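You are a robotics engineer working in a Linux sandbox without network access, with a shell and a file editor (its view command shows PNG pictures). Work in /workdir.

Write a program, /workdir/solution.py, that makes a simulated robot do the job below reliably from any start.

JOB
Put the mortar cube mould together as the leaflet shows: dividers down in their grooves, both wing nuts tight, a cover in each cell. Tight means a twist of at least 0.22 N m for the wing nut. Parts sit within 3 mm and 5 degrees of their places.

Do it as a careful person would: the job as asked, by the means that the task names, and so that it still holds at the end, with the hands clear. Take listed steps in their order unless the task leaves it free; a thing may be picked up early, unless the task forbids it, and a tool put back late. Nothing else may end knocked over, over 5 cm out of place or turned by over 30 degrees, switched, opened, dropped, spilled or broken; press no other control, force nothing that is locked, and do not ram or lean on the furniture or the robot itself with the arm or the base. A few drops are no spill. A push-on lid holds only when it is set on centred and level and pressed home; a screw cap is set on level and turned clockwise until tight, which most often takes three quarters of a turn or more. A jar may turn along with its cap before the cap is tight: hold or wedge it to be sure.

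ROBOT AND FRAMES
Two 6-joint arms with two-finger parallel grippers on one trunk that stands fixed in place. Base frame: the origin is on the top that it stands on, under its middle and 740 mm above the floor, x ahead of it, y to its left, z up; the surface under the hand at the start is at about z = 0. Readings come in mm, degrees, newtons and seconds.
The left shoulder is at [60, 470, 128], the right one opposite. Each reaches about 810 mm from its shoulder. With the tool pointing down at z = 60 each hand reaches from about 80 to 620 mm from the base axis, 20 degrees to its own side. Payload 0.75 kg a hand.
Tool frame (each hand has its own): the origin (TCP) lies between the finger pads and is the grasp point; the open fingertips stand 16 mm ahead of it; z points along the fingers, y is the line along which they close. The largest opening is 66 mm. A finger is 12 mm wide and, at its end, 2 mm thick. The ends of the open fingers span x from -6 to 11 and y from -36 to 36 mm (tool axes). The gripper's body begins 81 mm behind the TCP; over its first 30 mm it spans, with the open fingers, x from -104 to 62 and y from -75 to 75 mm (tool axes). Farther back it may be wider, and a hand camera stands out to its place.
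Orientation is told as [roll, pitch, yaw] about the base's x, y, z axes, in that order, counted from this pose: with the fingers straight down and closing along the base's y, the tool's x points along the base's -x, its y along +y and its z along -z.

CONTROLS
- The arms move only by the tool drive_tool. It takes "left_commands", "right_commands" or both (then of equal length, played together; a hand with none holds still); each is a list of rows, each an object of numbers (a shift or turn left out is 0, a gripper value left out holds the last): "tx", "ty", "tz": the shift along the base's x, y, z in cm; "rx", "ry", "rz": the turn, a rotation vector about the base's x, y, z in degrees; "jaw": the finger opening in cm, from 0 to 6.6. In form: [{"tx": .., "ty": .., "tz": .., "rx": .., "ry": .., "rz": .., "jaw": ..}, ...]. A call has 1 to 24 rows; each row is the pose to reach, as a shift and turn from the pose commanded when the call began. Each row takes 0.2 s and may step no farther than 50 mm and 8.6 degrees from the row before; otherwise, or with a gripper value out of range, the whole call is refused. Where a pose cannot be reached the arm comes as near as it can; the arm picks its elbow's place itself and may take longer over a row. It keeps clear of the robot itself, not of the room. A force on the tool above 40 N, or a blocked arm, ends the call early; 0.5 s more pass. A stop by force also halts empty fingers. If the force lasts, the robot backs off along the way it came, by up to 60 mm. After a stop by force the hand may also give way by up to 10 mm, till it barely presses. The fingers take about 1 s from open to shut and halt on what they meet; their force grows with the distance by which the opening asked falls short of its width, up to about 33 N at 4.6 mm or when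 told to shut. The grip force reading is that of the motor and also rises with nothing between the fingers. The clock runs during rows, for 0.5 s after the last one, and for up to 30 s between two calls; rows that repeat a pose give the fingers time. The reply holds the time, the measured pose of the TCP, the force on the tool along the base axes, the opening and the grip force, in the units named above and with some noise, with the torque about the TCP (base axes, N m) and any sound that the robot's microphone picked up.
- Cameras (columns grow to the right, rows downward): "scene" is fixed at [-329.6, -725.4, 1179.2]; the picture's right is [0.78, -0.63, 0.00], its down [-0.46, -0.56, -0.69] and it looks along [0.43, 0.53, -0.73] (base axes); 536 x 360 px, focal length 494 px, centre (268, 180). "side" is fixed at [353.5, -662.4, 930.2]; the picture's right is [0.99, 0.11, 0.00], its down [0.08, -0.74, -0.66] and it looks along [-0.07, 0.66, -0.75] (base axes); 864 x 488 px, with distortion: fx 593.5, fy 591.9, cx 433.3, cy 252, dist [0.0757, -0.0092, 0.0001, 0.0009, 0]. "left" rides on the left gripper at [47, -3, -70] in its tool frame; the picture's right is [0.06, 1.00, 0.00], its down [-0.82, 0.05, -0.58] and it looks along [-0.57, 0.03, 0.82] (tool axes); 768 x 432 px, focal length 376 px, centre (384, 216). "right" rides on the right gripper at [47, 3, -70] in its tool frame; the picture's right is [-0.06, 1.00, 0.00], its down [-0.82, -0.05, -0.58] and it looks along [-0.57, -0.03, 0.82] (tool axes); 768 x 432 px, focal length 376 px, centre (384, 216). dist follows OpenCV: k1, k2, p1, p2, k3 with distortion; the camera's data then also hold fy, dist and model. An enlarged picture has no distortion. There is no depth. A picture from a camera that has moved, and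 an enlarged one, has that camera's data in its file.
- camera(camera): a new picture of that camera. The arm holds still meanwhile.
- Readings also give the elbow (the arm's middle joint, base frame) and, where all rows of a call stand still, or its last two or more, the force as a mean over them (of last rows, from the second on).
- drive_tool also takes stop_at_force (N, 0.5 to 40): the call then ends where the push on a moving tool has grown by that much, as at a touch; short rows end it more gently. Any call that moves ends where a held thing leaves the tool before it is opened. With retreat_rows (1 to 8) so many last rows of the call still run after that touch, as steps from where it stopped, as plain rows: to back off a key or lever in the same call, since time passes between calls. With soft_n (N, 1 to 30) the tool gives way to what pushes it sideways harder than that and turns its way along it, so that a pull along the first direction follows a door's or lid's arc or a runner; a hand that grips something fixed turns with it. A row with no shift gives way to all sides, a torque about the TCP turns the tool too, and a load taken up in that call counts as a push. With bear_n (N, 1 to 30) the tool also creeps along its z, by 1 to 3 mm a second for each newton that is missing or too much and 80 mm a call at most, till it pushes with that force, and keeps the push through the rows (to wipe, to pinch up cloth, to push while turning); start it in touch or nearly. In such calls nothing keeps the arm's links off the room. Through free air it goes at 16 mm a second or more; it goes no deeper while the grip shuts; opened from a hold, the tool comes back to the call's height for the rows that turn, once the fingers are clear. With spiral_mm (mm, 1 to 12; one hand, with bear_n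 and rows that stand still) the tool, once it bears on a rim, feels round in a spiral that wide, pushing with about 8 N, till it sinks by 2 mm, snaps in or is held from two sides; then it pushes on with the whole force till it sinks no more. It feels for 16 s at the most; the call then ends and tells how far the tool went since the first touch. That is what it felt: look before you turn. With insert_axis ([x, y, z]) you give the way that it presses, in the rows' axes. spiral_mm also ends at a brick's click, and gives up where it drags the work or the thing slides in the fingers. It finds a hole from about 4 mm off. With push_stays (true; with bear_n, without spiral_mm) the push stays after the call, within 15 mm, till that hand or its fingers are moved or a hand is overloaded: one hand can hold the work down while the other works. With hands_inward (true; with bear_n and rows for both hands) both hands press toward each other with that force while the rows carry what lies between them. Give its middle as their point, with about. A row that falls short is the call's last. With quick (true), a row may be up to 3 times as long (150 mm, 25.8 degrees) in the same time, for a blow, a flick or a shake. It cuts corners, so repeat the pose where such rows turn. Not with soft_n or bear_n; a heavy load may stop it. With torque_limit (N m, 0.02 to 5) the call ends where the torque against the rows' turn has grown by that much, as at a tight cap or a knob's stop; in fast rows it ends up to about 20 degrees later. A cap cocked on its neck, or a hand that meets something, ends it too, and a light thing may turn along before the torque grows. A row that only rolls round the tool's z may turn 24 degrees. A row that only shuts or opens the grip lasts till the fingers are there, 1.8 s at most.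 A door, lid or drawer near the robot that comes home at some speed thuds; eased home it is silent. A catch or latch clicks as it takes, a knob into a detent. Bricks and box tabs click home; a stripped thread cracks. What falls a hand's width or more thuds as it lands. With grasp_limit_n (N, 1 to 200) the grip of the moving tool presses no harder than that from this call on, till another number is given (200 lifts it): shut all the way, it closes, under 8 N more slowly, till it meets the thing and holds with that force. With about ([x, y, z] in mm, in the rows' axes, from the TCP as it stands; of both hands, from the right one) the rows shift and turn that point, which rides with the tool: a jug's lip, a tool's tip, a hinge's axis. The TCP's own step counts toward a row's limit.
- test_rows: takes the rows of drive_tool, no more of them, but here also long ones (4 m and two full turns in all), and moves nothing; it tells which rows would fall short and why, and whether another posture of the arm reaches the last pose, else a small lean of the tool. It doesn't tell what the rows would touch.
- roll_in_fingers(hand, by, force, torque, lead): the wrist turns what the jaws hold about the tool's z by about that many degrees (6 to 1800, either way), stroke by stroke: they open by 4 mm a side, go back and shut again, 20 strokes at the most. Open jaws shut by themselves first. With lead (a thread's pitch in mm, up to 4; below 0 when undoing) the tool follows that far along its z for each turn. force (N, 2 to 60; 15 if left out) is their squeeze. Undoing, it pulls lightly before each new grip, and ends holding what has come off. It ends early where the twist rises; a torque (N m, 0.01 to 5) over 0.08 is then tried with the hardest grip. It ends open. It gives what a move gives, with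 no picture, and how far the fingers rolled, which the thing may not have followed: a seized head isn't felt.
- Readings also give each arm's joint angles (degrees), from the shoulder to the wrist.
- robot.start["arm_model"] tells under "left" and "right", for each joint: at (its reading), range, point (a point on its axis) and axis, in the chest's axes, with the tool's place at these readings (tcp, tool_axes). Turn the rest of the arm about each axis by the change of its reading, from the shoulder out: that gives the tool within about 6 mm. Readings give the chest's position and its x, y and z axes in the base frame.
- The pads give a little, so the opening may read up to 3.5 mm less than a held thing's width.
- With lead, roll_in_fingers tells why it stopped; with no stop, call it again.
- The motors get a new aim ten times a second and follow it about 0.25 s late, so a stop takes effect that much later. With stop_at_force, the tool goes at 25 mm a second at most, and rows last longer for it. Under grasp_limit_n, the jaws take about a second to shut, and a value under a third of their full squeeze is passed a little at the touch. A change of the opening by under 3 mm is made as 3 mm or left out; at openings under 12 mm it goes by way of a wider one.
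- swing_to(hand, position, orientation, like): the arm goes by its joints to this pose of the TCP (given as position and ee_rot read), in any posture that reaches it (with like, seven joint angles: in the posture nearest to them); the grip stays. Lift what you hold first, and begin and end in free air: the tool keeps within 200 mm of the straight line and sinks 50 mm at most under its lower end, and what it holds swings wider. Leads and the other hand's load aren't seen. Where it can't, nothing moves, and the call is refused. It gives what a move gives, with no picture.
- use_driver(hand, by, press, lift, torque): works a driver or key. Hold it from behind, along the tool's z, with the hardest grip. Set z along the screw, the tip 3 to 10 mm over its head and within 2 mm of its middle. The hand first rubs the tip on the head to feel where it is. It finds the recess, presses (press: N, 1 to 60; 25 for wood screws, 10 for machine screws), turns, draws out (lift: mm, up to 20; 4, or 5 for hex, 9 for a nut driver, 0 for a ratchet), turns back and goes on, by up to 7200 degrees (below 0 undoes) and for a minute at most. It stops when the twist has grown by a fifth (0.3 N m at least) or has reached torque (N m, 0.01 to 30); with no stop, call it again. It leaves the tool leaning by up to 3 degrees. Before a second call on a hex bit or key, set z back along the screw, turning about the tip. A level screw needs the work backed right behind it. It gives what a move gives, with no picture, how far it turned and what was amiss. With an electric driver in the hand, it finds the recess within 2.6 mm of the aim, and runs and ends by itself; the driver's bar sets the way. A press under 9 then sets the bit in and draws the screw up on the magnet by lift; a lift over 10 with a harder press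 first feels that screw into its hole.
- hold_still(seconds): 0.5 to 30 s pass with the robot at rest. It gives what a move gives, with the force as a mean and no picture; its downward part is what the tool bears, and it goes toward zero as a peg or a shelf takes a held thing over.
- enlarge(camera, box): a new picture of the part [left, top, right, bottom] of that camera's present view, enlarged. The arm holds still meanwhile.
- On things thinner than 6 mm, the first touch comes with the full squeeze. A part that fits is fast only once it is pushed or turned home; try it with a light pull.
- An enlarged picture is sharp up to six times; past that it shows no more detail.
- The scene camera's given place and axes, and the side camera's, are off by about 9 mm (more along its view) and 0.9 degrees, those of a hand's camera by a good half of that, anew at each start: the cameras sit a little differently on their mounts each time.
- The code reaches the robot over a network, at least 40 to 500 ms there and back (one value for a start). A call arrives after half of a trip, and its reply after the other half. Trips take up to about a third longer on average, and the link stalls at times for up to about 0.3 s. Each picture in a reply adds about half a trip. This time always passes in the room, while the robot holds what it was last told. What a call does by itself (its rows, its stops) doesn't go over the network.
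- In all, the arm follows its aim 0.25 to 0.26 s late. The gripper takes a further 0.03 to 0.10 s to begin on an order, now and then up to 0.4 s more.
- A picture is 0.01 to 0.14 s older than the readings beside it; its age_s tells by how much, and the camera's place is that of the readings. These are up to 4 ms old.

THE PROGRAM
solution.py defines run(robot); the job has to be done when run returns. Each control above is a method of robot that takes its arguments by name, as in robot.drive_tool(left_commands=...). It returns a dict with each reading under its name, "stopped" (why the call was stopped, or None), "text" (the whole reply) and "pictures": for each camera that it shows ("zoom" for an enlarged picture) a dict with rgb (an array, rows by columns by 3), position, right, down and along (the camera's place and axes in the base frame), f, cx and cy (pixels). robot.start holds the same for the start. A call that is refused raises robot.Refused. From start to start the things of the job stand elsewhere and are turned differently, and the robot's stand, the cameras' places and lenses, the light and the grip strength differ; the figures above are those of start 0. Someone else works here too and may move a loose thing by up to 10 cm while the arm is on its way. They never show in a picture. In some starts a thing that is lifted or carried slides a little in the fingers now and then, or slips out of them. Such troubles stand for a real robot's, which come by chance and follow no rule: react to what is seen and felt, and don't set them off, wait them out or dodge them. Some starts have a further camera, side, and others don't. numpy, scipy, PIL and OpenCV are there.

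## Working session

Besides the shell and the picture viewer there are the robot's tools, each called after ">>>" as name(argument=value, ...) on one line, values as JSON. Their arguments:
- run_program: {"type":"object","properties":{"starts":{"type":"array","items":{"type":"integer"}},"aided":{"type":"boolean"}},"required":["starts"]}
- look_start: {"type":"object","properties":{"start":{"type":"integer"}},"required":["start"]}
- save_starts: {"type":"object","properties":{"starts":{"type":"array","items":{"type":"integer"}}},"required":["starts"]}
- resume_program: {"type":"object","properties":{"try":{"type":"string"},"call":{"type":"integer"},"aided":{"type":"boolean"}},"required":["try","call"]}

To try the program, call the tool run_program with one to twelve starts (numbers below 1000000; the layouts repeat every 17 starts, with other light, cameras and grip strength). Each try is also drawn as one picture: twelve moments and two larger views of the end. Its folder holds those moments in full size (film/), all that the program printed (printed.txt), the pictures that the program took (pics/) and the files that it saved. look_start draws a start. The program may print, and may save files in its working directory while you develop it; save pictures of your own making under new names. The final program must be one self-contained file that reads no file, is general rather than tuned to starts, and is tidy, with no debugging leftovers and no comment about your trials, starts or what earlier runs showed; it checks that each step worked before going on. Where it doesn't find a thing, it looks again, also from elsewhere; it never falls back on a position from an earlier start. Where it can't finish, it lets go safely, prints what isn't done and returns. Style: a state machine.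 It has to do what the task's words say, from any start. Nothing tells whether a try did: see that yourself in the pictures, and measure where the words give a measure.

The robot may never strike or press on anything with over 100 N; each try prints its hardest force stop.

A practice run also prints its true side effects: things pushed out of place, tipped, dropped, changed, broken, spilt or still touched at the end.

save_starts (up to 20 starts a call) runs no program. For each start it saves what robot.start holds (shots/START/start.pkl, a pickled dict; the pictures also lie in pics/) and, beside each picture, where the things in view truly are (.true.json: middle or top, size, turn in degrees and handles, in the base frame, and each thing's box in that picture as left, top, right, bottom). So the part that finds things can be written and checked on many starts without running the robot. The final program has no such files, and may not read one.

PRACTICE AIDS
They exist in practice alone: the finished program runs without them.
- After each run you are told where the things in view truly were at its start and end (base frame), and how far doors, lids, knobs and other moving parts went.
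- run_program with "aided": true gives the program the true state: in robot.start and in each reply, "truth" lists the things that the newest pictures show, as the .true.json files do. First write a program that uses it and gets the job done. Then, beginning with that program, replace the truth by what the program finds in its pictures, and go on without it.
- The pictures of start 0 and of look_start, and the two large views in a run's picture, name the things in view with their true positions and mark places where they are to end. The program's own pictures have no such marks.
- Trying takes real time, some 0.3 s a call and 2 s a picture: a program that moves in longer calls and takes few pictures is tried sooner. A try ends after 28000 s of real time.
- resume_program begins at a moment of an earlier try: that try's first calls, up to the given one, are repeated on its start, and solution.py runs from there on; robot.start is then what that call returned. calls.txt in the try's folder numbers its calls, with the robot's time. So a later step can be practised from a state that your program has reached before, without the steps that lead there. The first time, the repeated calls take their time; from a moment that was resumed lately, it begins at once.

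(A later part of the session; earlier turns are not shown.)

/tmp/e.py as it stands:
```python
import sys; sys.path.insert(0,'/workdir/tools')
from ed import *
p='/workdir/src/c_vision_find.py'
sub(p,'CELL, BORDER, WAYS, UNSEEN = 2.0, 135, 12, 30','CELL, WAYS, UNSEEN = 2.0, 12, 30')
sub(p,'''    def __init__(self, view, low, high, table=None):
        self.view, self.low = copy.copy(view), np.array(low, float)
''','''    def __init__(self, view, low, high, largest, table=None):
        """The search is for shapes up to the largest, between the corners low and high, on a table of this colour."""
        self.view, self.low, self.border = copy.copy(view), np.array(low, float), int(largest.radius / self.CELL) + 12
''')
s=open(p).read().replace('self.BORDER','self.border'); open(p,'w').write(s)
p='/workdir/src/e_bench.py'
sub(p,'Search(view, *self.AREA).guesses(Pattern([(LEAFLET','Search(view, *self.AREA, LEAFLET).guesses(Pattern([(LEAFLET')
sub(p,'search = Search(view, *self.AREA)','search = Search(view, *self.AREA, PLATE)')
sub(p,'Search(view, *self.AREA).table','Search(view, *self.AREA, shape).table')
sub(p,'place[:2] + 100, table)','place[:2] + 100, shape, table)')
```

>>> run_program(starts=[251,252,269,286,303,265,254,255])

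```text
start 251: the program ran to its end; ended at 1903 s after 1077 calls; force stops 0; side effects: none; picture: runs/074_start251/film.png
truly, at the start (base frame, mm): mould plate middle [360.0, 67.0, 49.0], turned -93.0 degrees; mould wall middle [474.0, 210.0, 25.0], turned -91.0 degrees; mould wall middle [494.0, -75.0, 25.0], turned 84.0 degrees; divider middle [396.0, 372.0, 31.0], turned -124.0 degrees; divider middle [375.0, 342.0, 31.0], turned -124.0 degrees; divider middle [355.0, 313.0, 31.0], turned -124.0 degrees; divider middle [335.0, 283.0, 31.0], turned -124.0 degrees; filling collar middle [296.0, -276.0, 10.0], turned 15.0 degrees; spacer middle [138.0, 89.0, 10.0], turned 56.0 degrees; spacer middle [256.0, -29.0, 10.0], turned -142.0 degrees; cell cover middle [144.0, 164.0, 20.0], turned -96.0 degrees; cell cover middle [228.0, 206.0, 20.0], turned -50.0 degrees; cell cover middle [210.0, 291.0, 20.0], turned -102.0 degrees; wing nut middle [371.0, -155.0, 9.0], turned 114.0 degrees; wing nut middle [221.0, 119.0, 9.0], turned -104.0 degrees; pier brick middle [438.0, -409.0, 17.0], turned 93.0 degrees
truly, at the end (base frame, mm): mould plate middle [360.0, 67.0, 49.0], turned -93.0 degrees; mould wall middle [328.0, 69.0, 39.0], turned 87.0 degrees; mould wall middle [393.0, 64.0, 39.0], turned -93.0 degrees; divider middle [363.0, 94.0, 39.0], turned -94.0 degrees; divider middle [359.0, 38.0, 39.0], turned 86.0 degrees; divider middle [365.0, 150.0, 39.0], turned -94.0 degrees; divider middle [356.0, -18.0, 39.0], turned 86.0 degrees; filling collar middle [361.0, 67.0, 74.0], turned -93.0 degrees; spacer middle [368.0, 192.0, 80.0], turned 67.0 degrees; spacer middle [353.0, -59.0, 80.0], turned 109.0 degrees; cell cover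 middle [364.0, 122.0, 78.0], turned -3.0 degrees; cell cover middle [361.0, 66.0, 78.0], turned 177.0 degrees; cell cover middle [358.0, 10.0, 78.0], turned 87.0 degrees; wing nut middle [368.0, 193.0, 102.0], turned 2.0 degrees; wing nut middle [353.0, -59.0, 102.0], turned -90.0 degrees; keystone middle [474.0, -830.0, 36.0], turned -95.0 degrees
1902 The mould is together.

start 252: the program ran to its end; ended at 2111 s after 1179 calls; force stops 0; side effects: none; picture: runs/074_start252/film.png
truly, at the start (base frame, mm): mould plate middle [213.0, 44.0, 49.0], turned 1.0 degrees; mould wall middle [447.0, 239.0, 25.0], turned -95.0 degrees; mould wall middle [468.0, -4.0, 25.0], turned -90.0 degrees; divider middle [344.0, 286.0, 31.0], turned -112.0 degrees; divider middle [331.0, 252.0, 31.0], turned -112.0 degrees; divider middle [317.0, 219.0, 31.0], turned -112.0 degrees; divider middle [304.0, 186.0, 31.0], turned -112.0 degrees; filling collar middle [289.0, -236.0, 10.0], turned 11.0 degrees; spacer middle [144.0, 202.0, 10.0], turned 150.0 degrees; spacer middle [397.0, -35.0, 10.0], turned 90.0 degrees; cell cover middle [243.0, 447.0, 20.0], turned -150.0 degrees; cell cover middle [416.0, 573.0, 20.0], turned -38.0 degrees; cell cover middle [419.0, 414.0, 20.0], turned -128.0 degrees; wing nut middle [225.0, -53.0, 9.0], turned -2.0 degrees; wing nut middle [493.0, 221.0, 9.0], turned -94.0 degrees; pier brick middle [438.0, -359.0, 17.0], turned 93.0 degrees
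truly, at the end (base frame, mm): mould plate middle [213.0, 43.0, 49.0], turned 1.0 degrees; mould wall middle [212.0, 75.0, 39.0], turned 2.0 degrees; mould wall middle [214.0, 11.0, 39.0], turned -179.0 degrees; divider middle [129.0, 40.0, 39.0], turned 1.0 degrees; divider middle [297.0, 45.0, 39.0], turned 1.0 degrees; divider middle [184.0, 42.0, 39.0], turned -179.0 degrees; divider middle [241.0, 44.0, 39.0], turned -179.0 degrees; filling collar middle [213.0, 44.0, 74.0], turned -179.0 degrees; spacer middle [338.0, 47.0, 80.0], turned -44.0 degrees; spacer middle [87.0, 40.0, 80.0], turned 145.0 degrees; cell cover middle [212.0, 43.0, 78.0], turned -89.0 degrees; cell cover middle [156.0, 42.0, 78.0], turned 91.0 degrees; cell cover middle [268.0, 44.0, 78.0], turned -88.0 degrees; wing nut middle [339.0, 46.0, 102.0], turned 27.0 degrees; wing nut middle [87.0, 40.0, 102.0], turned 139.0 degrees; keystone middle [474.0, -780.0, 36.0], turned -95.0 degrees
779 reach: the wing nut has moved
1229 tighten: the fingers came down on a wing
1338 tighten: the fingers came down on a wing
1850 tighten: the fingers came down on a wing
2110 The mould is together.

start 269: the program ran to its end; ended at 2065 s after 1378 calls; force stops 0; side effects: none; picture: runs/074_start269/film.png
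truly, at the start (base frame, mm): mould plate middle [213.0, 44.0, 49.0], turned 1.0 degrees; mould wall middle [447.0, 239.0, 25.0], turned -95.0 degrees; mould wall middle [468.0, -4.0, 25.0], turned -90.0 degrees; divider middle [344.0, 286.0, 31.0], turned -112.0 degrees; divider middle [331.0, 252.0, 31.0], turned -112.0 degrees; divider middle [317.0, 219.0, 31.0], turned -112.0 degrees; divider middle [304.0, 186.0, 31.0], turned -112.0 degrees; filling collar middle [289.0, -236.0, 10.0], turned 11.0 degrees; spacer middle [144.0, 202.0, 10.0], turned 150.0 degrees; spacer middle [397.0, -35.0, 10.0], turned 90.0 degrees; cell cover middle [243.0, 447.0, 20.0], turned -150.0 degrees; cell cover middle [416.0, 573.0, 20.0], turned -38.0 degrees; cell cover middle [419.0, 414.0, 20.0], turned -128.0 degrees; wing nut middle [225.0, -53.0, 9.0], turned -2.0 degrees; wing nut middle [493.0, 221.0, 9.0], turned -94.0 degrees; pier brick middle [438.0, -359.0, 17.0], turned 93.0 degrees
truly, at the end (base frame, mm): mould plate middle [212.0, 43.0, 49.0], turned 1.0 degrees; mould wall middle [212.0, 75.0, 39.0], turned 1.0 degrees; mould wall middle [214.0, 11.0, 39.0], turned -179.0 degrees; divider middle [129.0, 40.0, 39.0], turned 2.0 degrees; divider middle [297.0, 45.0, 39.0], turned 2.0 degrees; divider middle [185.0, 43.0, 39.0], turned -178.0 degrees; divider middle [241.0, 43.0, 39.0], turned 2.0 degrees; filling collar middle [212.0, 43.0, 74.0], turned -179.0 degrees; spacer middle [339.0, 46.0, 80.0], turned -116.0 degrees; spacer middle [87.0, 41.0, 80.0], turned 161.0 degrees; cell cover middle [156.0, 41.0, 78.0], turned -88.0 degrees; cell cover middle [213.0, 42.0, 78.0], turned 92.0 degrees; cell cover middle [270.0, 44.0, 78.0], turned -89.0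 degrees; wing nut middle [87.0, 40.0, 102.0], turned 43.0 degrees; wing nut middle [338.0, 46.0, 102.0], turned 137.0 degrees; keystone middle [474.0, -780.0, 36.0], turned -95.0 degrees
1634 tighten: the left hand was stopped: stopped in row 3 (left h
1699 tighten: the left hand was stopped: stopped in row 3 (left h
1749 tighten: the left hand was stopped: stopped in row 3 (left h
1792 tighten: the left hand was stopped: stopped in row 3 (left h
1913 reach: the cover has moved
2064 The mould is together.

start 286: the program ran to its end; ended at 2207 s after 1278 calls; force stops 0; side effects: none; picture: runs/074_start286/film.png
truly, at the start (base frame, mm): mould plate middle [213.0, 44.0, 49.0], turned 1.0 degrees; mould wall middle [447.0, 239.0, 25.0], turned -95.0 degrees; mould wall middle [468.0, -4.0, 25.0], turned -90.0 degrees; divider middle [344.0, 286.0, 31.0], turned -112.0 degrees; divider middle [331.0, 252.0, 31.0], turned -112.0 degrees; divider middle [317.0, 219.0, 31.0], turned -112.0 degrees; divider middle [304.0, 186.0, 31.0], turned -112.0 degrees; filling collar middle [289.0, -236.0, 10.0], turned 11.0 degrees; spacer middle [144.0, 202.0, 10.0], turned 150.0 degrees; spacer middle [397.0, -35.0, 10.0], turned 90.0 degrees; cell cover middle [243.0, 447.0, 20.0], turned -150.0 degrees; cell cover middle [416.0, 573.0, 20.0], turned -38.0 degrees; cell cover middle [419.0, 414.0, 20.0], turned -128.0 degrees; wing nut middle [225.0, -53.0, 9.0], turned -2.0 degrees; wing nut middle [493.0, 221.0, 9.0], turned -94.0 degrees; pier brick middle [438.0, -359.0, 17.0], turned 93.0 degrees
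truly, at the end (base frame, mm): mould plate middle [213.0, 43.0, 49.0], turned 1.0 degrees; mould wall middle [212.0, 76.0, 39.0], turned 1.0 degrees; mould wall middle [214.0, 11.0, 39.0], turned -179.0 degrees; divider middle [129.0, 41.0, 39.0], turned 2.0 degrees; divider middle [297.0, 45.0, 39.0], turned 1.0 degrees; divider middle [185.0, 43.0, 39.0], turned -179.0 degrees; divider middle [241.0, 44.0, 39.0], turned -179.0 degrees; filling collar middle [212.0, 44.0, 74.0], turned -179.0 degrees; spacer middle [338.0, 46.0, 80.0], turned -36.0 degrees; spacer middle [86.0, 41.0, 80.0], turned 166.0 degrees; cell cover middle [156.0, 41.0, 78.0], turned -88.0 degrees; cell cover middle [214.0, 43.0, 78.0], turned 91.0 degrees; cell cover middle [270.0, 44.0, 78.0], turned -89.0 degrees; wing nut middle [87.0, 40.0, 102.0], turned 28.0 degrees; wing nut middle [338.0, 47.0, 102.0], turned 168.0 degrees; keystone middle [474.0, -780.0, 36.0], turned -95.0 degrees
1806 tighten: the left hand was stopped: stopped in row 1 (left h
1861 tighten: the left hand was stopped: stopped in row 3 (left h
2206 The mould is together.

start 303: the program ran to its end; ended at 2243 s after 1187 calls; force stops 0; side effects: none; picture: runs/074_start303/film.png
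truly, at the start (base frame, mm): mould plate middle [213.0, 44.0, 49.0], turned 1.0 degrees; mould wall middle [447.0, 239.0, 25.0], turned -95.0 degrees; mould wall middle [468.0, -4.0, 25.0], turned -90.0 degrees; divider middle [344.0, 286.0, 31.0], turned -112.0 degrees; divider middle [331.0, 252.0, 31.0], turned -112.0 degrees; divider middle [317.0, 219.0, 31.0], turned -112.0 degrees; divider middle [304.0, 186.0, 31.0], turned -112.0 degrees; filling collar middle [289.0, -236.0, 10.0], turned 11.0 degrees; spacer middle [144.0, 202.0, 10.0], turned 150.0 degrees; spacer middle [397.0, -35.0, 10.0], turned 90.0 degrees; cell cover middle [243.0, 447.0, 20.0], turned -150.0 degrees; cell cover middle [416.0, 573.0, 20.0], turned -38.0 degrees; cell cover middle [419.0, 414.0, 20.0], turned -128.0 degrees; wing nut middle [225.0, -53.0, 9.0], turned -2.0 degrees; wing nut middle [493.0, 221.0, 9.0], turned -94.0 degrees; pier brick middle [438.0, -359.0, 17.0], turned 93.0 degrees
truly, at the end (base frame, mm): mould plate middle [212.0, 42.0, 49.0], turned 2.0 degrees; mould wall middle [212.0, 74.0, 39.0], turned 2.0 degrees; mould wall middle [214.0, 9.0, 39.0], turned -178.0 degrees; divider middle [129.0, 39.0, 39.0], turned 2.0 degrees; divider middle [297.0, 44.0, 39.0], turned 2.0 degrees; divider middle [184.0, 41.0, 39.0], turned -178.0 degrees; divider middle [240.0, 44.0, 39.0], turned -178.0 degrees; filling collar middle [212.0, 42.0, 74.0], turned -178.0 degrees; spacer middle [86.0, 37.0, 80.0], turned -140.0 degrees; spacer middle [338.0, 46.0, 80.0], turned 91.0 degrees; cell cover middle [243.0, 447.0, 20.0], turned -150.0 degrees; cell cover middle [416.0, 573.0, 20.0], turned -38.0 degrees; cell cover middle [419.0, 414.0, 20.0], turned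 -128.0 degrees; wing nut middle [86.0, 37.0, 102.0], turned 73.0 degrees; wing nut middle [338.0, 46.0, 102.0], turned 135.0 degrees; keystone middle [474.0, -780.0, 36.0], turned -95.0 degrees
778 reach: the spacer has moved
PUSH 38
2007 tighten: the left hand was stopped: stopped in row 1 (left h
2121 tighten: the left hand was stopped: stopped in row 3 (left h
2137 the mould has been pushed aside
2137 tighten: no room to turn a wing nut
2242 Not done: cover, cover, cover, tightening the wing nuts

start 265: the program ran to its end; ended at 2149 s after 1400 calls; force stops 0; side effects: none; picture: runs/074_start265/film.png
truly, at the start (base frame, mm): mould plate middle [212.0, 165.0, 49.0], turned 173.0 degrees; mould wall middle [449.0, 276.0, 25.0], turned -82.0 degrees; mould wall middle [480.0, -36.0, 25.0], turned 71.0 degrees; divider middle [310.0, 391.0, 31.0], turned -101.0 degrees; divider middle [303.0, 356.0, 31.0], turned -101.0 degrees; divider middle [296.0, 320.0, 31.0], turned -101.0 degrees; divider middle [289.0, 285.0, 31.0], turned -101.0 degrees; filling collar middle [230.0, 10.0, 10.0], turned -167.0 degrees; spacer middle [411.0, 126.0, 10.0], turned 7.0 degrees; spacer middle [362.0, -243.0, 10.0], turned 44.0 degrees; cell cover middle [408.0, 485.0, 20.0], turned 113.0 degrees; cell cover middle [283.0, 468.0, 20.0], turned 78.0 degrees; cell cover middle [508.0, 465.0, 20.0], turned 144.0 degrees; wing nut middle [217.0, -146.0, 9.0], turned 84.0 degrees; wing nut middle [298.0, -265.0, 9.0], turned 147.0 degrees; pier brick middle [438.0, -359.0, 17.0], turned 93.0 degrees
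truly, at the end (base frame, mm): mould plate middle [213.0, 165.0, 49.0], turned 173.0 degrees; mould wall middle [209.0, 133.0, 39.0], turned 173.0 degrees; mould wall middle [217.0, 197.0, 39.0], turned -7.0 degrees; divider middle [130.0, 177.0, 39.0], turned -7.0 degrees; divider middle [296.0, 155.0, 39.0], turned -8.0 degrees; divider middle [186.0, 168.0, 39.0], turned 173.0 degrees; divider middle [241.0, 161.0, 39.0], turned 172.0 degrees; filling collar middle [212.0, 165.0, 74.0], turned 173.0 degrees; spacer middle [337.0, 149.0, 80.0], turned 120.0 degrees; spacer middle [88.0, 181.0, 80.0], turned -30.0 degrees; cell cover middle [269.0, 158.0, 78.0], turned 83.0 degrees; cell cover middle [157.0, 171.0, 78.0], turned 83.0 degrees; cell cover middle [213.0, 164.0, 78.0], turned -97.0 degrees; wing nut middle [338.0, 150.0, 102.0], turned -97.0 degrees; wing nut middle [88.0, 181.0, 102.0], turned 96.0 degrees; keystone middle [474.0, -780.0, 36.0], turned -95.0 degrees
526 carry: the left hand was stopped: stopped in row 20 (left ha
801 check: the spacer does not sit right
982 check: the spacer does not sit right
PUSH 32
1982 insert: the cover has slid in the fingers
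2149 The mould is together.

start 254: the program ran to its end; ended at 2053 s after 1214 calls; force stops 0; side effects: none; picture: runs/074_start254/film.png
truly, at the start (base frame, mm): mould plate middle [308.0, 121.0, 49.0], turned -95.0 degrees; mould wall middle [133.0, 233.0, 25.0], turned -112.0 degrees; mould wall middle [488.0, -25.0, 25.0], turned 102.0 degrees; divider middle [283.0, 419.0, 31.0], turned -94.0 degrees; divider middle [280.0, 383.0, 31.0], turned -94.0 degrees; divider middle [278.0, 347.0, 31.0], turned -94.0 degrees; divider middle [276.0, 311.0, 31.0], turned -94.0 degrees; filling collar middle [447.0, -240.0, 10.0], turned 11.0 degrees; spacer middle [499.0, 162.0, 10.0], turned 18.0 degrees; spacer middle [170.0, -77.0, 10.0], turned -47.0 degrees; cell cover middle [380.0, 342.0, 20.0], turned 60.0 degrees; cell cover middle [615.0, 441.0, 20.0], turned -13.0 degrees; cell cover middle [406.0, 456.0, 20.0], turned -121.0 degrees; wing nut middle [412.0, -41.0, 9.0], turned -109.0 degrees; wing nut middle [170.0, 29.0, 9.0], turned 43.0 degrees; pier brick middle [438.0, -359.0, 17.0], turned 93.0 degrees
truly, at the end (base frame, mm): mould plate middle [310.0, 122.0, 49.0], turned -96.0 degrees; mould wall middle [342.0, 118.0, 39.0], turned -96.0 degrees; mould wall middle [278.0, 124.0, 39.0], turned 84.0 degrees; divider middle [302.0, 38.0, 39.0], turned -96.0 degrees; divider middle [318.0, 205.0, 39.0], turned 84.0 degrees; divider middle [307.0, 93.0, 39.0], turned -96.0 degrees; divider middle [312.0, 149.0, 39.0], turned -96.0 degrees; filling collar middle [309.0, 121.0, 74.0], turned 84.0 degrees; spacer middle [322.0, 247.0, 80.0], turned 175.0 degrees; spacer middle [298.0, -4.0, 80.0], turned -150.0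 degrees; cell cover middle [315.0, 176.0, 78.0], turned -6.0 degrees; cell cover middle [303.0, 66.0, 78.0], turned -5.0 degrees; cell cover middle [310.0, 120.0, 78.0], turned -96.0 degrees; wing nut middle [323.0, 247.0, 102.0], turned 104.0 degrees; wing nut middle [297.0, -4.0, 102.0], turned 1.0 degrees; keystone middle [474.0, -780.0, 36.0], turned -95.0 degrees
845 grasp: the right hand was stopped: stopped in row 7 (right h
1057 grasp: the fingers have missed the wing nut
1087 reach: the wing nut has moved
PUSH 40
2053 The mould is together.

start 255: the program ran to its end; ended at 2060 s after 1077 calls; force stops 0; side effects: none; picture: runs/074_start255/film.png
truly, at the start (base frame, mm): mould plate middle [352.0, 115.0, 49.0], turned -90.0 degrees; mould wall middle [521.0, 466.0, 25.0], turned -107.0 degrees; mould wall middle [478.0, 70.0, 25.0], turned 98.0 degrees; divider middle [217.0, 392.0, 31.0], turned -107.0 degrees; divider middle [206.0, 357.0, 31.0], turned -107.0 degrees; divider middle [196.0, 323.0, 31.0], turned -107.0 degrees; divider middle [186.0, 288.0, 31.0], turned -107.0 degrees; filling collar middle [284.0, -204.0, 10.0], turned -9.0 degrees; spacer middle [266.0, -26.0, 10.0], turned 116.0 degrees; spacer middle [472.0, -130.0, 10.0], turned -40.0 degrees; cell cover middle [217.0, 177.0, 20.0], turned -115.0 degrees; cell cover middle [298.0, 357.0, 20.0], turned 1.0 degrees; cell cover middle [387.0, 325.0, 20.0], turned 111.0 degrees; wing nut middle [151.0, 59.0, 9.0], turned -149.0 degrees; wing nut middle [416.0, -89.0, 9.0], turned -52.0 degrees; pier brick middle [438.0, -359.0, 17.0], turned 93.0 degrees
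truly, at the end (base frame, mm): mould plate middle [351.0, 115.0, 49.0], turned -90.0 degrees; mould wall middle [383.0, 115.0, 39.0], turned -90.0 degrees; mould wall middle [319.0, 114.0, 39.0], turned 90.0 degrees; divider middle [352.0, 30.0, 39.0], turned 90.0 degrees; divider middle [352.0, 198.0, 39.0], turned -90.0 degrees; divider middle [352.0, 86.0, 39.0], turned -90.0 degrees; divider middle [351.0, 142.0, 39.0], turned -90.0 degrees; filling collar middle [352.0, 116.0, 74.0], turned 90.0 degrees; spacer middle [351.0, 240.0, 80.0], turned 32.0 degrees; spacer middle [352.0, -11.0, 80.0], turned 50.0 degrees; cell cover middle [351.0, 170.0, 78.0], turned -179.0 degrees; cell cover middle [352.0, 58.0, 78.0], turned 90.0 degrees; cell cover middle [352.0, 114.0, 78.0], turned 91.0 degrees; wing nut middle [351.0, 241.0, 102.0], turned 119.0 degrees; wing nut middle [352.0, -11.0, 102.0], turned 80.0 degrees; keystone middle [474.0, -780.0, 36.0], turned -95.0 degrees
PUSH -40
2060 The mould is together.
```

```bash
cd /workdir; ls; wc -l src/*.py; ls runs | tail -12; cat mk.sh
```

```text
backup
exp
mk.sh
pics
runs
shots
solution.py
src
start0
tools
view
   238 src/a_geometry.py
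   216 src/b_parts.py
   313 src/c_vision.py
   140 src/c_vision_find.py
   320 src/d_arm.py
   431 src/e_bench.py
   254 src/g_plan.py
   112 src/h_wrench.py
   433 src/i_job.py
  2457 total
070_start252
071_start252
072_start252
073_start252
074_start251
074_start252
074_start254
074_start255
074_start265
074_start269
074_start286
074_start303
#!/bin/bash
# mk.sh [experiment]: builds solution.py
cd /workdir
if [ -z "$1" ]; then cat src/*.py > solution.py; else cat src/*.py exp/hooks.py $(for e in "$@"; do echo exp/$e.py; done) > solution.py; fi
python -m py_compile solution.py && rm -rf __pycache__
```

```bash
cd /workdir; cat src/h_wrench.py
```

```text
# ---------------------------------------------------------------- turning a wing nut


class Wrench:
    """Open fingers that stand astride a nut's wings and turn it by rolling, half a turn for each stroke.

    The nut is tight at a twist of TIGHT N m, and sure to be loose for its first LOOSE degrees.
    """

    GAP, PLAY, LIFT = 29.0, 55.0, 28.0
    TIGHT, LOOSE = 0.5, 1300.0
    ROLL = np.eye(6)[5]

    def __init__(self, bench, nut):
        self.bench, self.nut, self.turned = bench, nut, 0.0
        self.stud = nut.seat.poses[0, :2, 3]
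        self.arm = self.axis = self.low = self.high = None

    def place(self, yaw):
        """Put the nut on its stud, as far down as it has been turned."""
        z, plate = max(THREAD_TOP - self.turned / 360 * PITCH, SPACER_TOP), self.bench.plate.pose
        self.nut.put(plate.T @ flat(*self.stud, yaw, z), (0.2, 0.2, 0.5, 0, 0, 10), plate)

    def hands(self, arm, axis, rolls, lift):
        """The hand's poses at these readings of its last joint, so many mm above the wings' middle."""
        across = unit(np.cross(axis, X))
        R = np.c_[np.cross(across, axis), across, axis] @ spin(Z, [0, 180])
        q = arm.joints(frame(self.nut.T[:3, 3] + Z * (17 + 15 * (1 + axis[2]) + lift) - 8 * axis, R)).mean(0)
        return arm.pose_at(q + np.multiply.outer(np.asarray(rolls) - q[5], self.ROLL))

    def hand(self, roll, lift=0.0):
        return self.hands(self.arm, self.axis, roll, lift)

    def stance(self):
        """The arm, the tool's axis and the span of rolls that leave the most room."""
        terrain, rolls, stances = self.bench.terrain(but=self.nut), np.arange(-162.0, 163, 6), []
        ways = spin(Z, np.arange(0, 360, 30)) @ X
        axes = [-Z] + [spin(way, tilt) @ -Z for tilt in (7, 14, 21, 27, 32, 37) for way in ways]
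        for arm, axis in itertools.product(self.bench.arms, axes):
            hands = np.array([self.hands(arm, axis, rolls, lift) for lift in (SPACER_TOP - THREAD_TOP, self.LIFT)])
            strain = arm.strain(arm.joints(hands) * (1 - self.ROLL)).max()
            if np.isfinite(strain):
                fingers, palm = terrain.hand_room(hands, self.GAP)
                runs, count = ndimage.label(((fingers > 1) & (palm > 10)).all(0))
                span = max((rolls[runs == k + 1] for k in range(count)), key=len, default=[0])
                if np.ptp(span) >= 215:
                    cost = (angle(axis, -Z) / 15) ** 2 + 2 * strain + (360 - np.ptp(span)) / 100
                    stances.append((cost, arm, axis, max(span[0], span[-1] - 300), span[-1]))
        if not stances:
            raise Trouble("no room to turn a wing nut")
        return min(stances, key=lambda stance: stance[0])[1:]

    def square(self):
        """The roll at which the wings run midway between the fingers, and the roll to come down at."""
        rolls = self.low - 35 + np.arange(0, 180, 2)
        roll = rolls[np.argmin(np.abs(self.hand(rolls)[:, :3, 1] @ self.nut.T[:3, 0]))]
        return roll, max(roll + 15, self.low)

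    def stroke(self, by=180.0):
        """Turn the nut on by up to so many degrees. True once it is tight."""
        bench, nut = self.bench, self.nut
        self.place(yaw_of(nut.pose.T))
        if not self.arm:
            self.arm, self.axis, self.low, self.high = self.stance()
        arm = self.arm
        bench.travel(arm, self.hand(self.square()[1], self.LIFT), self.GAP)
        expected = arm.T
        bench.look(arm, nut, (0.4, 0.4, 1, 0, 0, 12))
        if nut.lost or norm(nut.pose.T[:2, 3] - self.stud) > 3 or norm(arm.miss(expected)[0]) > 6:
            raise Trouble("a wing nut is not seen on its stud")
        self.place(yaw_of(nut.pose.T))
        square, entry = self.square()
        if abs(entry - arm.q[5]) > 40:
            bench.travel(arm, self.hand(entry, self.LIFT))
        arm.slide(self.hand(entry, 20), 60)
        arm.settle(self.hand(entry, 20), 1.2, 2)
        arm.slide(self.hand(entry), 50)
        arm.settle(self.hand(entry), 3, 1)
        if arm.miss(self.hand(entry))[0][2] < -4:
            raise Trouble("the fingers came down on a wing")
        tight = self.roll(min(square + self.PLAY + by, self.high))
        turned = max(arm.q[5] - square - self.PLAY, 0)
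        self.turned += turned
        self.place(yaw_of(nut.pose.T) - turned)
        arm.send([arm.q - arm.sag(arm.q) - 20 * self.ROLL])
        arm.slide(self.hand(arm.q[5], self.LIFT), 100)
        return tight

    def roll(self, end):
        """Roll on to this reading of the last joint, by small steps where it goes hard. True where the nut holds.

        Leaning fingers climb off wings that resist, so their small steps begin sooner and draw the hand back to its place.
        """
        arm, leaning = self.arm, angle(self.axis, -Z) > 18
        easy, sweep = 3, 10 if leaning and self.turned > self.LOOSE else 360
        for _ in range(80):
            if easy >= 3:
                easy, aim = 0, arm.aim + min(end - arm.q[5], sweep) * self.ROLL
                if not arm.send([aim], expect_stop=True, torque_limit=0.3):
                    sweep = min(sweep, 30)
                elif arm.twist < 0.3 and arm.q[5] > end - 5:
                    break
            astray = (arm.q - arm.joints(self.hand(arm.q[5]))) * (1 - self.ROLL)
            arm.send([arm.aim + 3 * self.ROLL - 0.7 * leaning * astray])
            arm.wait()
            easy = easy + 1 if arm.twist < 0.2 else 0
            if arm.twist > self.TIGHT:
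                return True
            if arm.q[5] > end or norm(arm.miss(self.hand(arm.q[5]))[0]) > 7 or norm(arm.force) > 30:
                break
        return False
```

```bash
cd /workdir; cat src/i_job.py
```

```text
# ---------------------------------------------------------------- the job


class State(Enum):
    SURVEY = auto()
    CALIBRATE = auto()
    CHOOSE = auto()
    SEEK = auto()
    REACH = auto()
    GRASP = auto()
    CARRY = auto()
    SET_DOWN = auto()
    INSERT = auto()
    RELEASE = auto()
    CHECK = auto()
    TIGHTEN = auto()
    RECOVER = auto()
    LOCATE = auto()
    INSPECT = auto()
    DONE = auto()


class Job:
    """The state machine. Each state is the method of its name, which gives the next state."""

    PATIENCE, MOST_STATES = 18, 1200
    RUN_DOWN = 1750.0
    HOLD_DOUBT, SEAT_DOUBT = np.array([(1, 0.7, 1, 1.2, 2, 1.2), (1, 1, 1.5, 1.2, 1.2, 1.5)])

    def __init__(self, robot):
        self.robot, self.bench = robot, Bench(robot)
        self.steps = leaflet_steps(self.bench.plate, self.bench.all(WALL))
        self.move, self.wrenches, self.tightened = None, {}, 0
        self.setbacks, self.snags, self.failed, self.sought = 0, 0, [], []
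        self.surveyed, self.located, self.inspected = False, True, False

    def run(self):
        state = State.SURVEY
        for _ in range(self.MOST_STATES):
            try:
                state = getattr(self, state.name.lower())()
            except self.troubles as trouble:
                print("%s: %s" % (state.name.lower(), trouble))
                self.setbacks, self.located = self.setbacks + 1, False
                state = State.RECOVER if self.setbacks < self.PATIENCE + 5 else State.DONE
            if state is State.DONE:
                break
        self.finish()

    @property
    def troubles(self):
        """What the job can go on after: its own troubles, a refused call, and a fit or a plan that breaks down."""
        return Trouble, self.robot.Refused, ValueError, LookupError, ArithmeticError, cv2.error

    @property
    def open_seats(self):
        """The empty seats of the first step that has any."""
        return next((empty for step in self.steps if (empty := self.empty(step))), [])

    def empty(self, seats):
        return [seat for seat in seats if not any(part.seat is seat for part in self.bench.kit)]

    @property
    def tight(self):
        return self.tightened == 3

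    def progress(self):
        self.setbacks, self.failed, self.sought, self.inspected = 0, [], [], False

    def survey(self):
        """Find the kit with the scene camera."""
        bench = self.bench
        for arm in bench.arms:
            arm.find_camera()
        bench.park()
        view = bench.overview()
        for _ in range(2):
            bench.find_leaflet(view)
            bench.discover(view, far=True)
            bench.align_scene([view], free=True)
        self.surveyed = True
        return State.CHOOSE

    def calibrate(self):
        """Learn where a hand truly is from looks at the kit in many postures."""
        bench = self.bench
        arm = next(arm for arm in bench.arms if not arm.calibration.ready)
        middle = np.r_[np.mean(bench.AREA, 0), 0]
        kit, side = middle if bench.plate.lost else bench.plate.T[:3, 3], middle + Y * (290 * arm.side - 20)
        for share, roll, distance in ((0, 0, 330), (0.5, -50, 330), (1, 0, 330), (0, 70, 280), (1, 140, 280),
                                      (0, -70, 260), (1, -130, 260)):
            if bench.gaze([arm], kit + share * (side - kit), roll, distance):
                count, view = len(arm.calibration.sightings), bench.look(arm)
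                if len(arm.calibration.sightings) > count:
                    bench.discover(view)
        if not arm.calibration.ready:
            raise Trouble("the %s hand's pictures do not fit the kit" % arm.name)
        bench.park()
        bench.align_scene([bench.scene_view(kit, zoom) for zoom in (2.5, 5)], free=False)
        return State.CHOOSE

    def choose(self):
        """Decide what is to be done next."""
        bench, seats = self.bench, self.open_seats
        if self.setbacks >= self.PATIENCE:
            return State.DONE
        if not self.surveyed:
            return State.SURVEY
        if not all(arm.calibration.ready for arm in bench.arms):
            return State.CALIBRATE
        if not (self.located or bench.plate.lost):
            return State.LOCATE
        if any(part not in self.sought for part in bench.missing()):
            return State.SEEK
        if not self.inspected and (self.setbacks >= 5 or not seats):
            return State.INSPECT
        if not seats:
            return State.DONE
        if seats[0].shape is COVER and not self.tight:
            return State.TIGHTEN
        parts = [p for p in bench.all(seats[0].shape) if not (p.seat or p.lost or bench.plate.lost)]
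        if any(seat.takes(part) for seat in seats for part in parts):
            self.progress()
            return State.CHOOSE
        self.sought = self.sought if parts else []
        on_plate = [p for p in parts if np.all(np.abs(carry(inv(bench.plate.T), p.middle)[:2]) < PLATE.points.max(0)[:2])]
        self.plan([Planner(bench, part) for part in on_plate or parts], seats)
        return State.REACH

    def plan(self, planners, seats):
        """Take the cheapest Move that is in reach; one that has failed counts as dearer.

        Where there is none, the parts are to be looked for anew.
        """
        def cost(move):
            return move.cost + 2 * sum(move.arm is old.arm and move.part is old.part
                                       and angle(move.grip.T[:3, 1], old.grip.T[:3, 1]) < 20 for old in self.failed) ** 2

        shape = (seats or [self.move.part])[0].shape
        upright = [UPRIGHT] + LEANING.get(shape, [])
        for rests, dearest in (([], 8), (upright, 25), (upright + FALLEN.get(shape, []), np.inf)):
            moves = sorted((move for planner in planners for move in planner.moves(seats, rests)), key=cost)
            for move in moves[:30]:
                if cost(move) < dearest and move.in_reach(self.bench):
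                    self.move = move
                    return
        for planner in planners:
            self.bench.mark(planner.part, True)
        raise Trouble("no way is found to take a %s to its place" % shape.name)

    def seek(self):
        """Look for lost parts: where they were, with the scene camera, and then all over the table."""
        bench = self.bench

        def look_at(point, roll, distance=330, part=None):
            arms = sorted(bench.arms, key=lambda arm: norm(point - arm.shoulder))
            if bench.missing() and (arm := bench.gaze(arms, point, roll, distance)):
                return bench.look(arm, part, part and part.doubt(1, 1))

        haunts = [(part, place) for part in bench.missing() for place in part.haunts]
        for (part, place), (roll, distance) in itertools.product(haunts, ((0, 290), (70, 240), (-70, 240))):
            if part.lost and (view := look_at(place * [1, 1, 0], roll, distance, part.on and part)):
                if part.lost and part.disturbed:
                    bench.rummage(view, part, place)
                bench.discover(view)
        if bench.missing():
            bench.park()
            bench.discover(bench.overview(), far=True)
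        for roll, y, x in itertools.product((0, 70, -70), (-220, 0, 220, 440), (200, 440)):
            if view := look_at(np.array([x, y, 0.0]), roll):
                bench.discover(view)
        self.sought = bench.missing()
        self.setbacks += 3 * bool(self.sought)
        return State.CHOOSE

    def reach(self):
        """Bring the open hand before the part and look at it from there."""
        bench, move = self.bench, self.move
        before = move.part.T
        self.failed.append(move)
        bench.travel(move.arm, move.taking(APPROACH), move.grip.opening)
        self.failed.pop()
        view = bench.look(move.arm, move.part, move.part.doubt(1.5, 1.5), scene=move.part.pose.sigma.all())
        if move.part.support < 0.72:
            lost, least = move.part.lost, move.part.support + 0.05
            move.part.disturbed |= move.part.support < 0.6
            bench.mark(move.part, True)
            if move.part.disturbed:
                bench.rummage(view, move.part, move.part.middle, least)
            bench.discover(view, least=max(least, 0.52))
            bench.mark(move.part, lost and move.part.lost)
        if move.part.lost:
            raise Trouble("the %s is not where it was" % move.part.shape.name)
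        off = step_between(before, move.part.T)
        if norm(off[:3]) > 5 or norm(off[3:]) > 6:
            raise Trouble("the %s has moved" % move.part.shape.name)
        return State.GRASP

    def grasp(self):
        """Shut the fingers on the part and lift it."""
        move = self.move
        arm, part = move.arm, move.part
        self.failed.append(move)
        arm.slide(move.taking(12), 100)
        arm.settle(move.taking(12), 1.2, 2)
        around = shifted(move.taking(), Z * 2.5 * bool(move.rise))
        arm.slide(around, 50)
        arm.settle(around, 1.5, 2)
        if norm(arm.miss(around)[0]) > 4:
            raise Trouble("the fingers do not get round the %s" % part.shape.name)
        if move.rise:
            arm.slide(shifted(move.taking(), -Z * 2.5), 15, relax=False, free=False)
            if norm(arm.force) > 22:
                arm.relax()
        arm.grip(0)
        arm.wait()
        if not arm.grips(move.grip.width):
            raise Trouble("the fingers have missed the %s" % part.shape.name)
        self.failed.pop()
        lift = 60 if part.on is self.bench.plate.pose else LIFT
        arm.held, part.disturbed, self.snags = part, True, 0
        if self.wrenches.pop(part, None):
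            self.tightened = 0
        part.put(shifted(arm.T, -Z * move.rise) @ inv(move.grip.T), self.HOLD_DOUBT, arm.hand, inv(move.grip.T @ frame(PAD)))
        arm.slide(shifted(arm.T, Z * lift), 60)
        return State.CARRY

    def watch(self, planned=True):
        """See how the part sits in the hand; it has to sit much as the Move was planned for."""
        move = self.move
        move.part.pose.T = nudge(frame(PAD), SLIPS * step_between(frame(PAD), move.part.pose.T))
        self.bench.look(move.arm, move.part, self.HOLD_DOUBT * (1 + SLIPS * (not planned)), scene=True)
        if move.part.lost or not move.arm.grips(move.grip.width):
            raise Trouble("the %s is not seen in the hand" % move.part.shape.name)
        off = step_between(move.grip.T, move.hold)
        if planned and max(norm(off[:3]), norm(off[3:])) > 8:
            raise Trouble("the %s has slid in the fingers" % move.part.shape.name)

    def carry(self):
        """Plan anew from the hold that the hand has got, and bring the part over its place.

        A hold that gives trouble again and again is given up: the part then goes to the table.
        """
        bench = self.bench
        self.watch(planned=False)
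        down = self.setbacks >= self.PATIENCE or self.snags >= 3
        self.plan([Planner(bench, self.move.part, self.move)], [] if down else self.open_seats)
        move = self.move
        bench.travel(move.arm, move.setting(move.seat.depth + 12))
        self.watch()
        return State.INSERT if move.seat.on else State.SET_DOWN

    def set_down(self):
        """Stand the part on the table, to take it anew from there."""
        move = self.move
        end = max(move.early - 4, 0)
        move.arm.slide(move.setting(end + 5), 50, relax=False)
        move.arm.slide(move.setting(end - 1.5), 15, relax=False, free=False)
        return State.RELEASE

    def insert(self):
        """Lower the part into its seat, and feel round where it stays up. A long part is least sure along its length."""
        move = self.move
        steps = 0.9 * move.place[:2, :2].T * [[np.clip(move.part.shape.radius / 45, 1, 2.4)], [1]]
        for attempt, aside in enumerate([(0, 0), (0, 0), (1, 0), (-1, 0), (0, 0), (0, 1), (0, -1), (2, 0), (-2, 0)] @ steps):
            self.line_up(aside)
            if (move.part.shape is not DIVIDER or self.probe(aside, 3.5 + attempt / 2)) and self.lower(aside):
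                return State.RELEASE
            move.arm.slide(shifted(move.arm.T, Z * 4), 20)
            self.watch()
        self.failed.append(move)
        raise Trouble("the %s does not go down" % move.part.shape.name)

    def line_up(self, aside):
        """Bring the part just over its seat. The joints are most exact in small steps that go on the same way."""
        move = self.move
        for within in (0.9, 1.0, 1.2, 1.5):
            for height in (11, 7.5, 4.5, 2):
                move.arm.slide(move.setting(move.seat.depth + height, aside), 30, relax=False)
                if height == 7.5:
                    self.watch()
            twist = np.radians(wrap(yaw_of(move.part.T) - yaw_of(move.place))) * move.part.shape.radius
            if np.hypot(norm(move.off[:2] - aside), twist) < within:
                return

    def probe(self, aside, depth):
        """Dip a part with blunt edges by a few mm, so that it hardly presses if it catches. True when it has entered."""
        move = self.move
        move.arm.slide(move.setting(move.seat.depth - depth, aside), 15, relax=False, free=False)
        self.watch(planned=False)
        return move.foot.max() < move.seat.depth - 1.1

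    def lower(self, aside):
        """Go down by stages for as long as the part follows. True when it is home, or will slide there."""
        move = self.move
        end = move.early or -4
        for height in [*np.arange(min(move.seat.depth, move.foot.max()) - 7, end + 4, -16), end, end - 2]:
            move.arm.slide(move.setting(height, aside), 20, relax=False, free=False)
            self.watch(planned=False)
            top, upright = move.foot.max(), angle(move.part.T[:3, 2], Z) < 5
            if top > max(height, 0) + 5.5 or not upright or height <= end and top < max(end, 0) + 3:
                break
        return top < move.seat.guided and upright and norm(move.off[:2]) < 1.6 + 0.4 * move.seat.depth

    def release(self):
        """Let go and back off."""
        move = self.move
        arm, part = move.arm, move.part
        arm.relax()
        if move.seat.on and move.foot.max() > 4:
            self.jog()
        arm.grip(move.grip.opening)
        arm.held = None
        if move.seat.on:
            part.put(move.place, self.SEAT_DOUBT, move.seat.on)
        else:
            part.lay(move.place, 3, 4)
        self.bench.back_off(arm)
        if move.seat.on:
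            return State.CHECK
        self.bench.look(arm, part, part.pose.sigma)
        self.setbacks += 1
        return State.CHOOSE

    def check(self):
        """See whether the part sits right."""
        move = self.move
        if not self.sits(move.part, move.seat, move.place, move.arm):
            self.failed.append(move)
            raise Trouble("the %s does not sit right" % move.part.shape.name)
        print("a %s is in place" % move.part.shape.name)
        self.progress()
        return State.CHOOSE

    def sits(self, part, seat, T, arm):
        """Whether a part that should be at T is in its seat, as this hand sees it from here or from other sides."""
        for roll in (None, 70, -70):
            if roll is None or self.bench.gaze([arm], part.middle, roll, 220):
                part.put(T, self.SEAT_DOUBT, seat.on)
                self.bench.look(arm, part, self.SEAT_DOUBT, scene=True)
                if seat.takes(part):
                    return True
        return False

    def jog(self):
        """Rock a part that is not yet down between loose fingers, so that it slips off any edge that it rests on."""
        arm, middle = self.move.arm, self.move.arm.T
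        arm.grip(self.move.grip.width + 4)
        for side in (1, -1, 1, 0):
            arm.slide(middle @ frame(Y * 4 * side), 20, free=False)

    def tighten(self):
        """One stroke at a nut. The collar rocks, so the first nut is run down before either is made tight."""
        for nut in self.bench.all(NUT):
            self.wrenches[nut] = self.wrenches.get(nut) or Wrench(self.bench, nut)
        first, second = self.wrenches.values()
        tightened, turned = self.tightened, first.turned + second.turned
        if first.turned < self.RUN_DOWN - 20 and not self.tightened:
            if first.stroke(min(self.RUN_DOWN - first.turned, 180)):
                first.turned = self.RUN_DOWN
        elif (wrench := (second, first, second)[self.tightened]).stroke():
            print("a wing nut is tight after %.1f turns" % (wrench.turned / 360))
            self.tightened += 1
        elif wrench.turned > 2 * self.RUN_DOWN:
            raise Trouble("a wing nut does not get tight")
        if self.tightened > tightened or first.turned + second.turned > turned + 90:
            self.progress()
        else:
            self.setbacks += 1
        return State.CHOOSE

    def recover(self):
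        """Get the hands free after a trouble, and go on with the part if it is still held."""
        bench, move = self.bench, self.move
        for arm in bench.arms:
            arm.wait()
            if arm.held and arm.grips(move.grip.width):
                self.snags += 1
                bench.mark(arm.held, False)
                over = move.seat.depth + 12 - move.foot.min() if norm(move.off[:2]) < 30 and move.seat.on else 0
                arm.slide(shifted(arm.T, Z * max(over, 8)), 40)
                return State.CARRY
            if arm.held:
                arm.held.vanish()
                bench.mark(arm.held, True)
                arm.held = None
            if arm.jaw == 0:
                arm.grip(move.grip.opening)
            if min(bench.terrain().hand_room(arm.T, arm.gap)) < 12:
                bench.back_off(arm)
        return State.CHOOSE

    def locate(self):
        """See whether a trouble has moved the mould; the nuts then need new stances."""
        self.bench.park()
        self.located = True
        if self.bench.follow_plate():
            print("the mould has been pushed aside")
            for wrench in self.wrenches.values():
                wrench.arm = None
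        return State.CHOOSE

    def inspect(self):
        """Look once more at the parts that went in last: at the end, and where the next ones give trouble."""
        bench, self.inspected = self.bench, True
        fitted = [part for step in self.steps for part in bench.kit if part.seat in step]
        last = [part for part in fitted if part.shape is fitted[-1].shape and part.shape is not NUT]
        if last and (arm := bench.gaze(bench.arms, bench.plate.T[:3, 3] + Z * WALL_TOP, 0, 240)):
            for part in last:
                if not self.sits(part, part.seat, part.T, arm):
                    raise Trouble("a %s does not sit right" % part.shape.name)
        return State.CHOOSE

    def finish(self):
        """Let go of what is held, take the hands away and tell what is left."""
        try:
            for arm in self.bench.arms:
                if arm.held:
                    arm.slide(shifted(arm.T, -Z * arm.held.T[2, 3]), 25, free=False, expect_stop=True, stop_at_force=12)
                    arm.grip(self.move.grip.opening)
                    arm.held = None
                    arm.slide(shifted(arm.T, Z * 60), 60)
            self.bench.park()
        except self.troubles as trouble:
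            print("finish: %s" % trouble)
        left = [seat.shape.name for step in self.steps for seat in self.empty(step)]
        left += [] if self.tight else ["tightening the wing nuts"]
        print("Not done: " + ", ".join(left) if left else "The mould is together.")


def run(robot):
    Job(robot).run()
```

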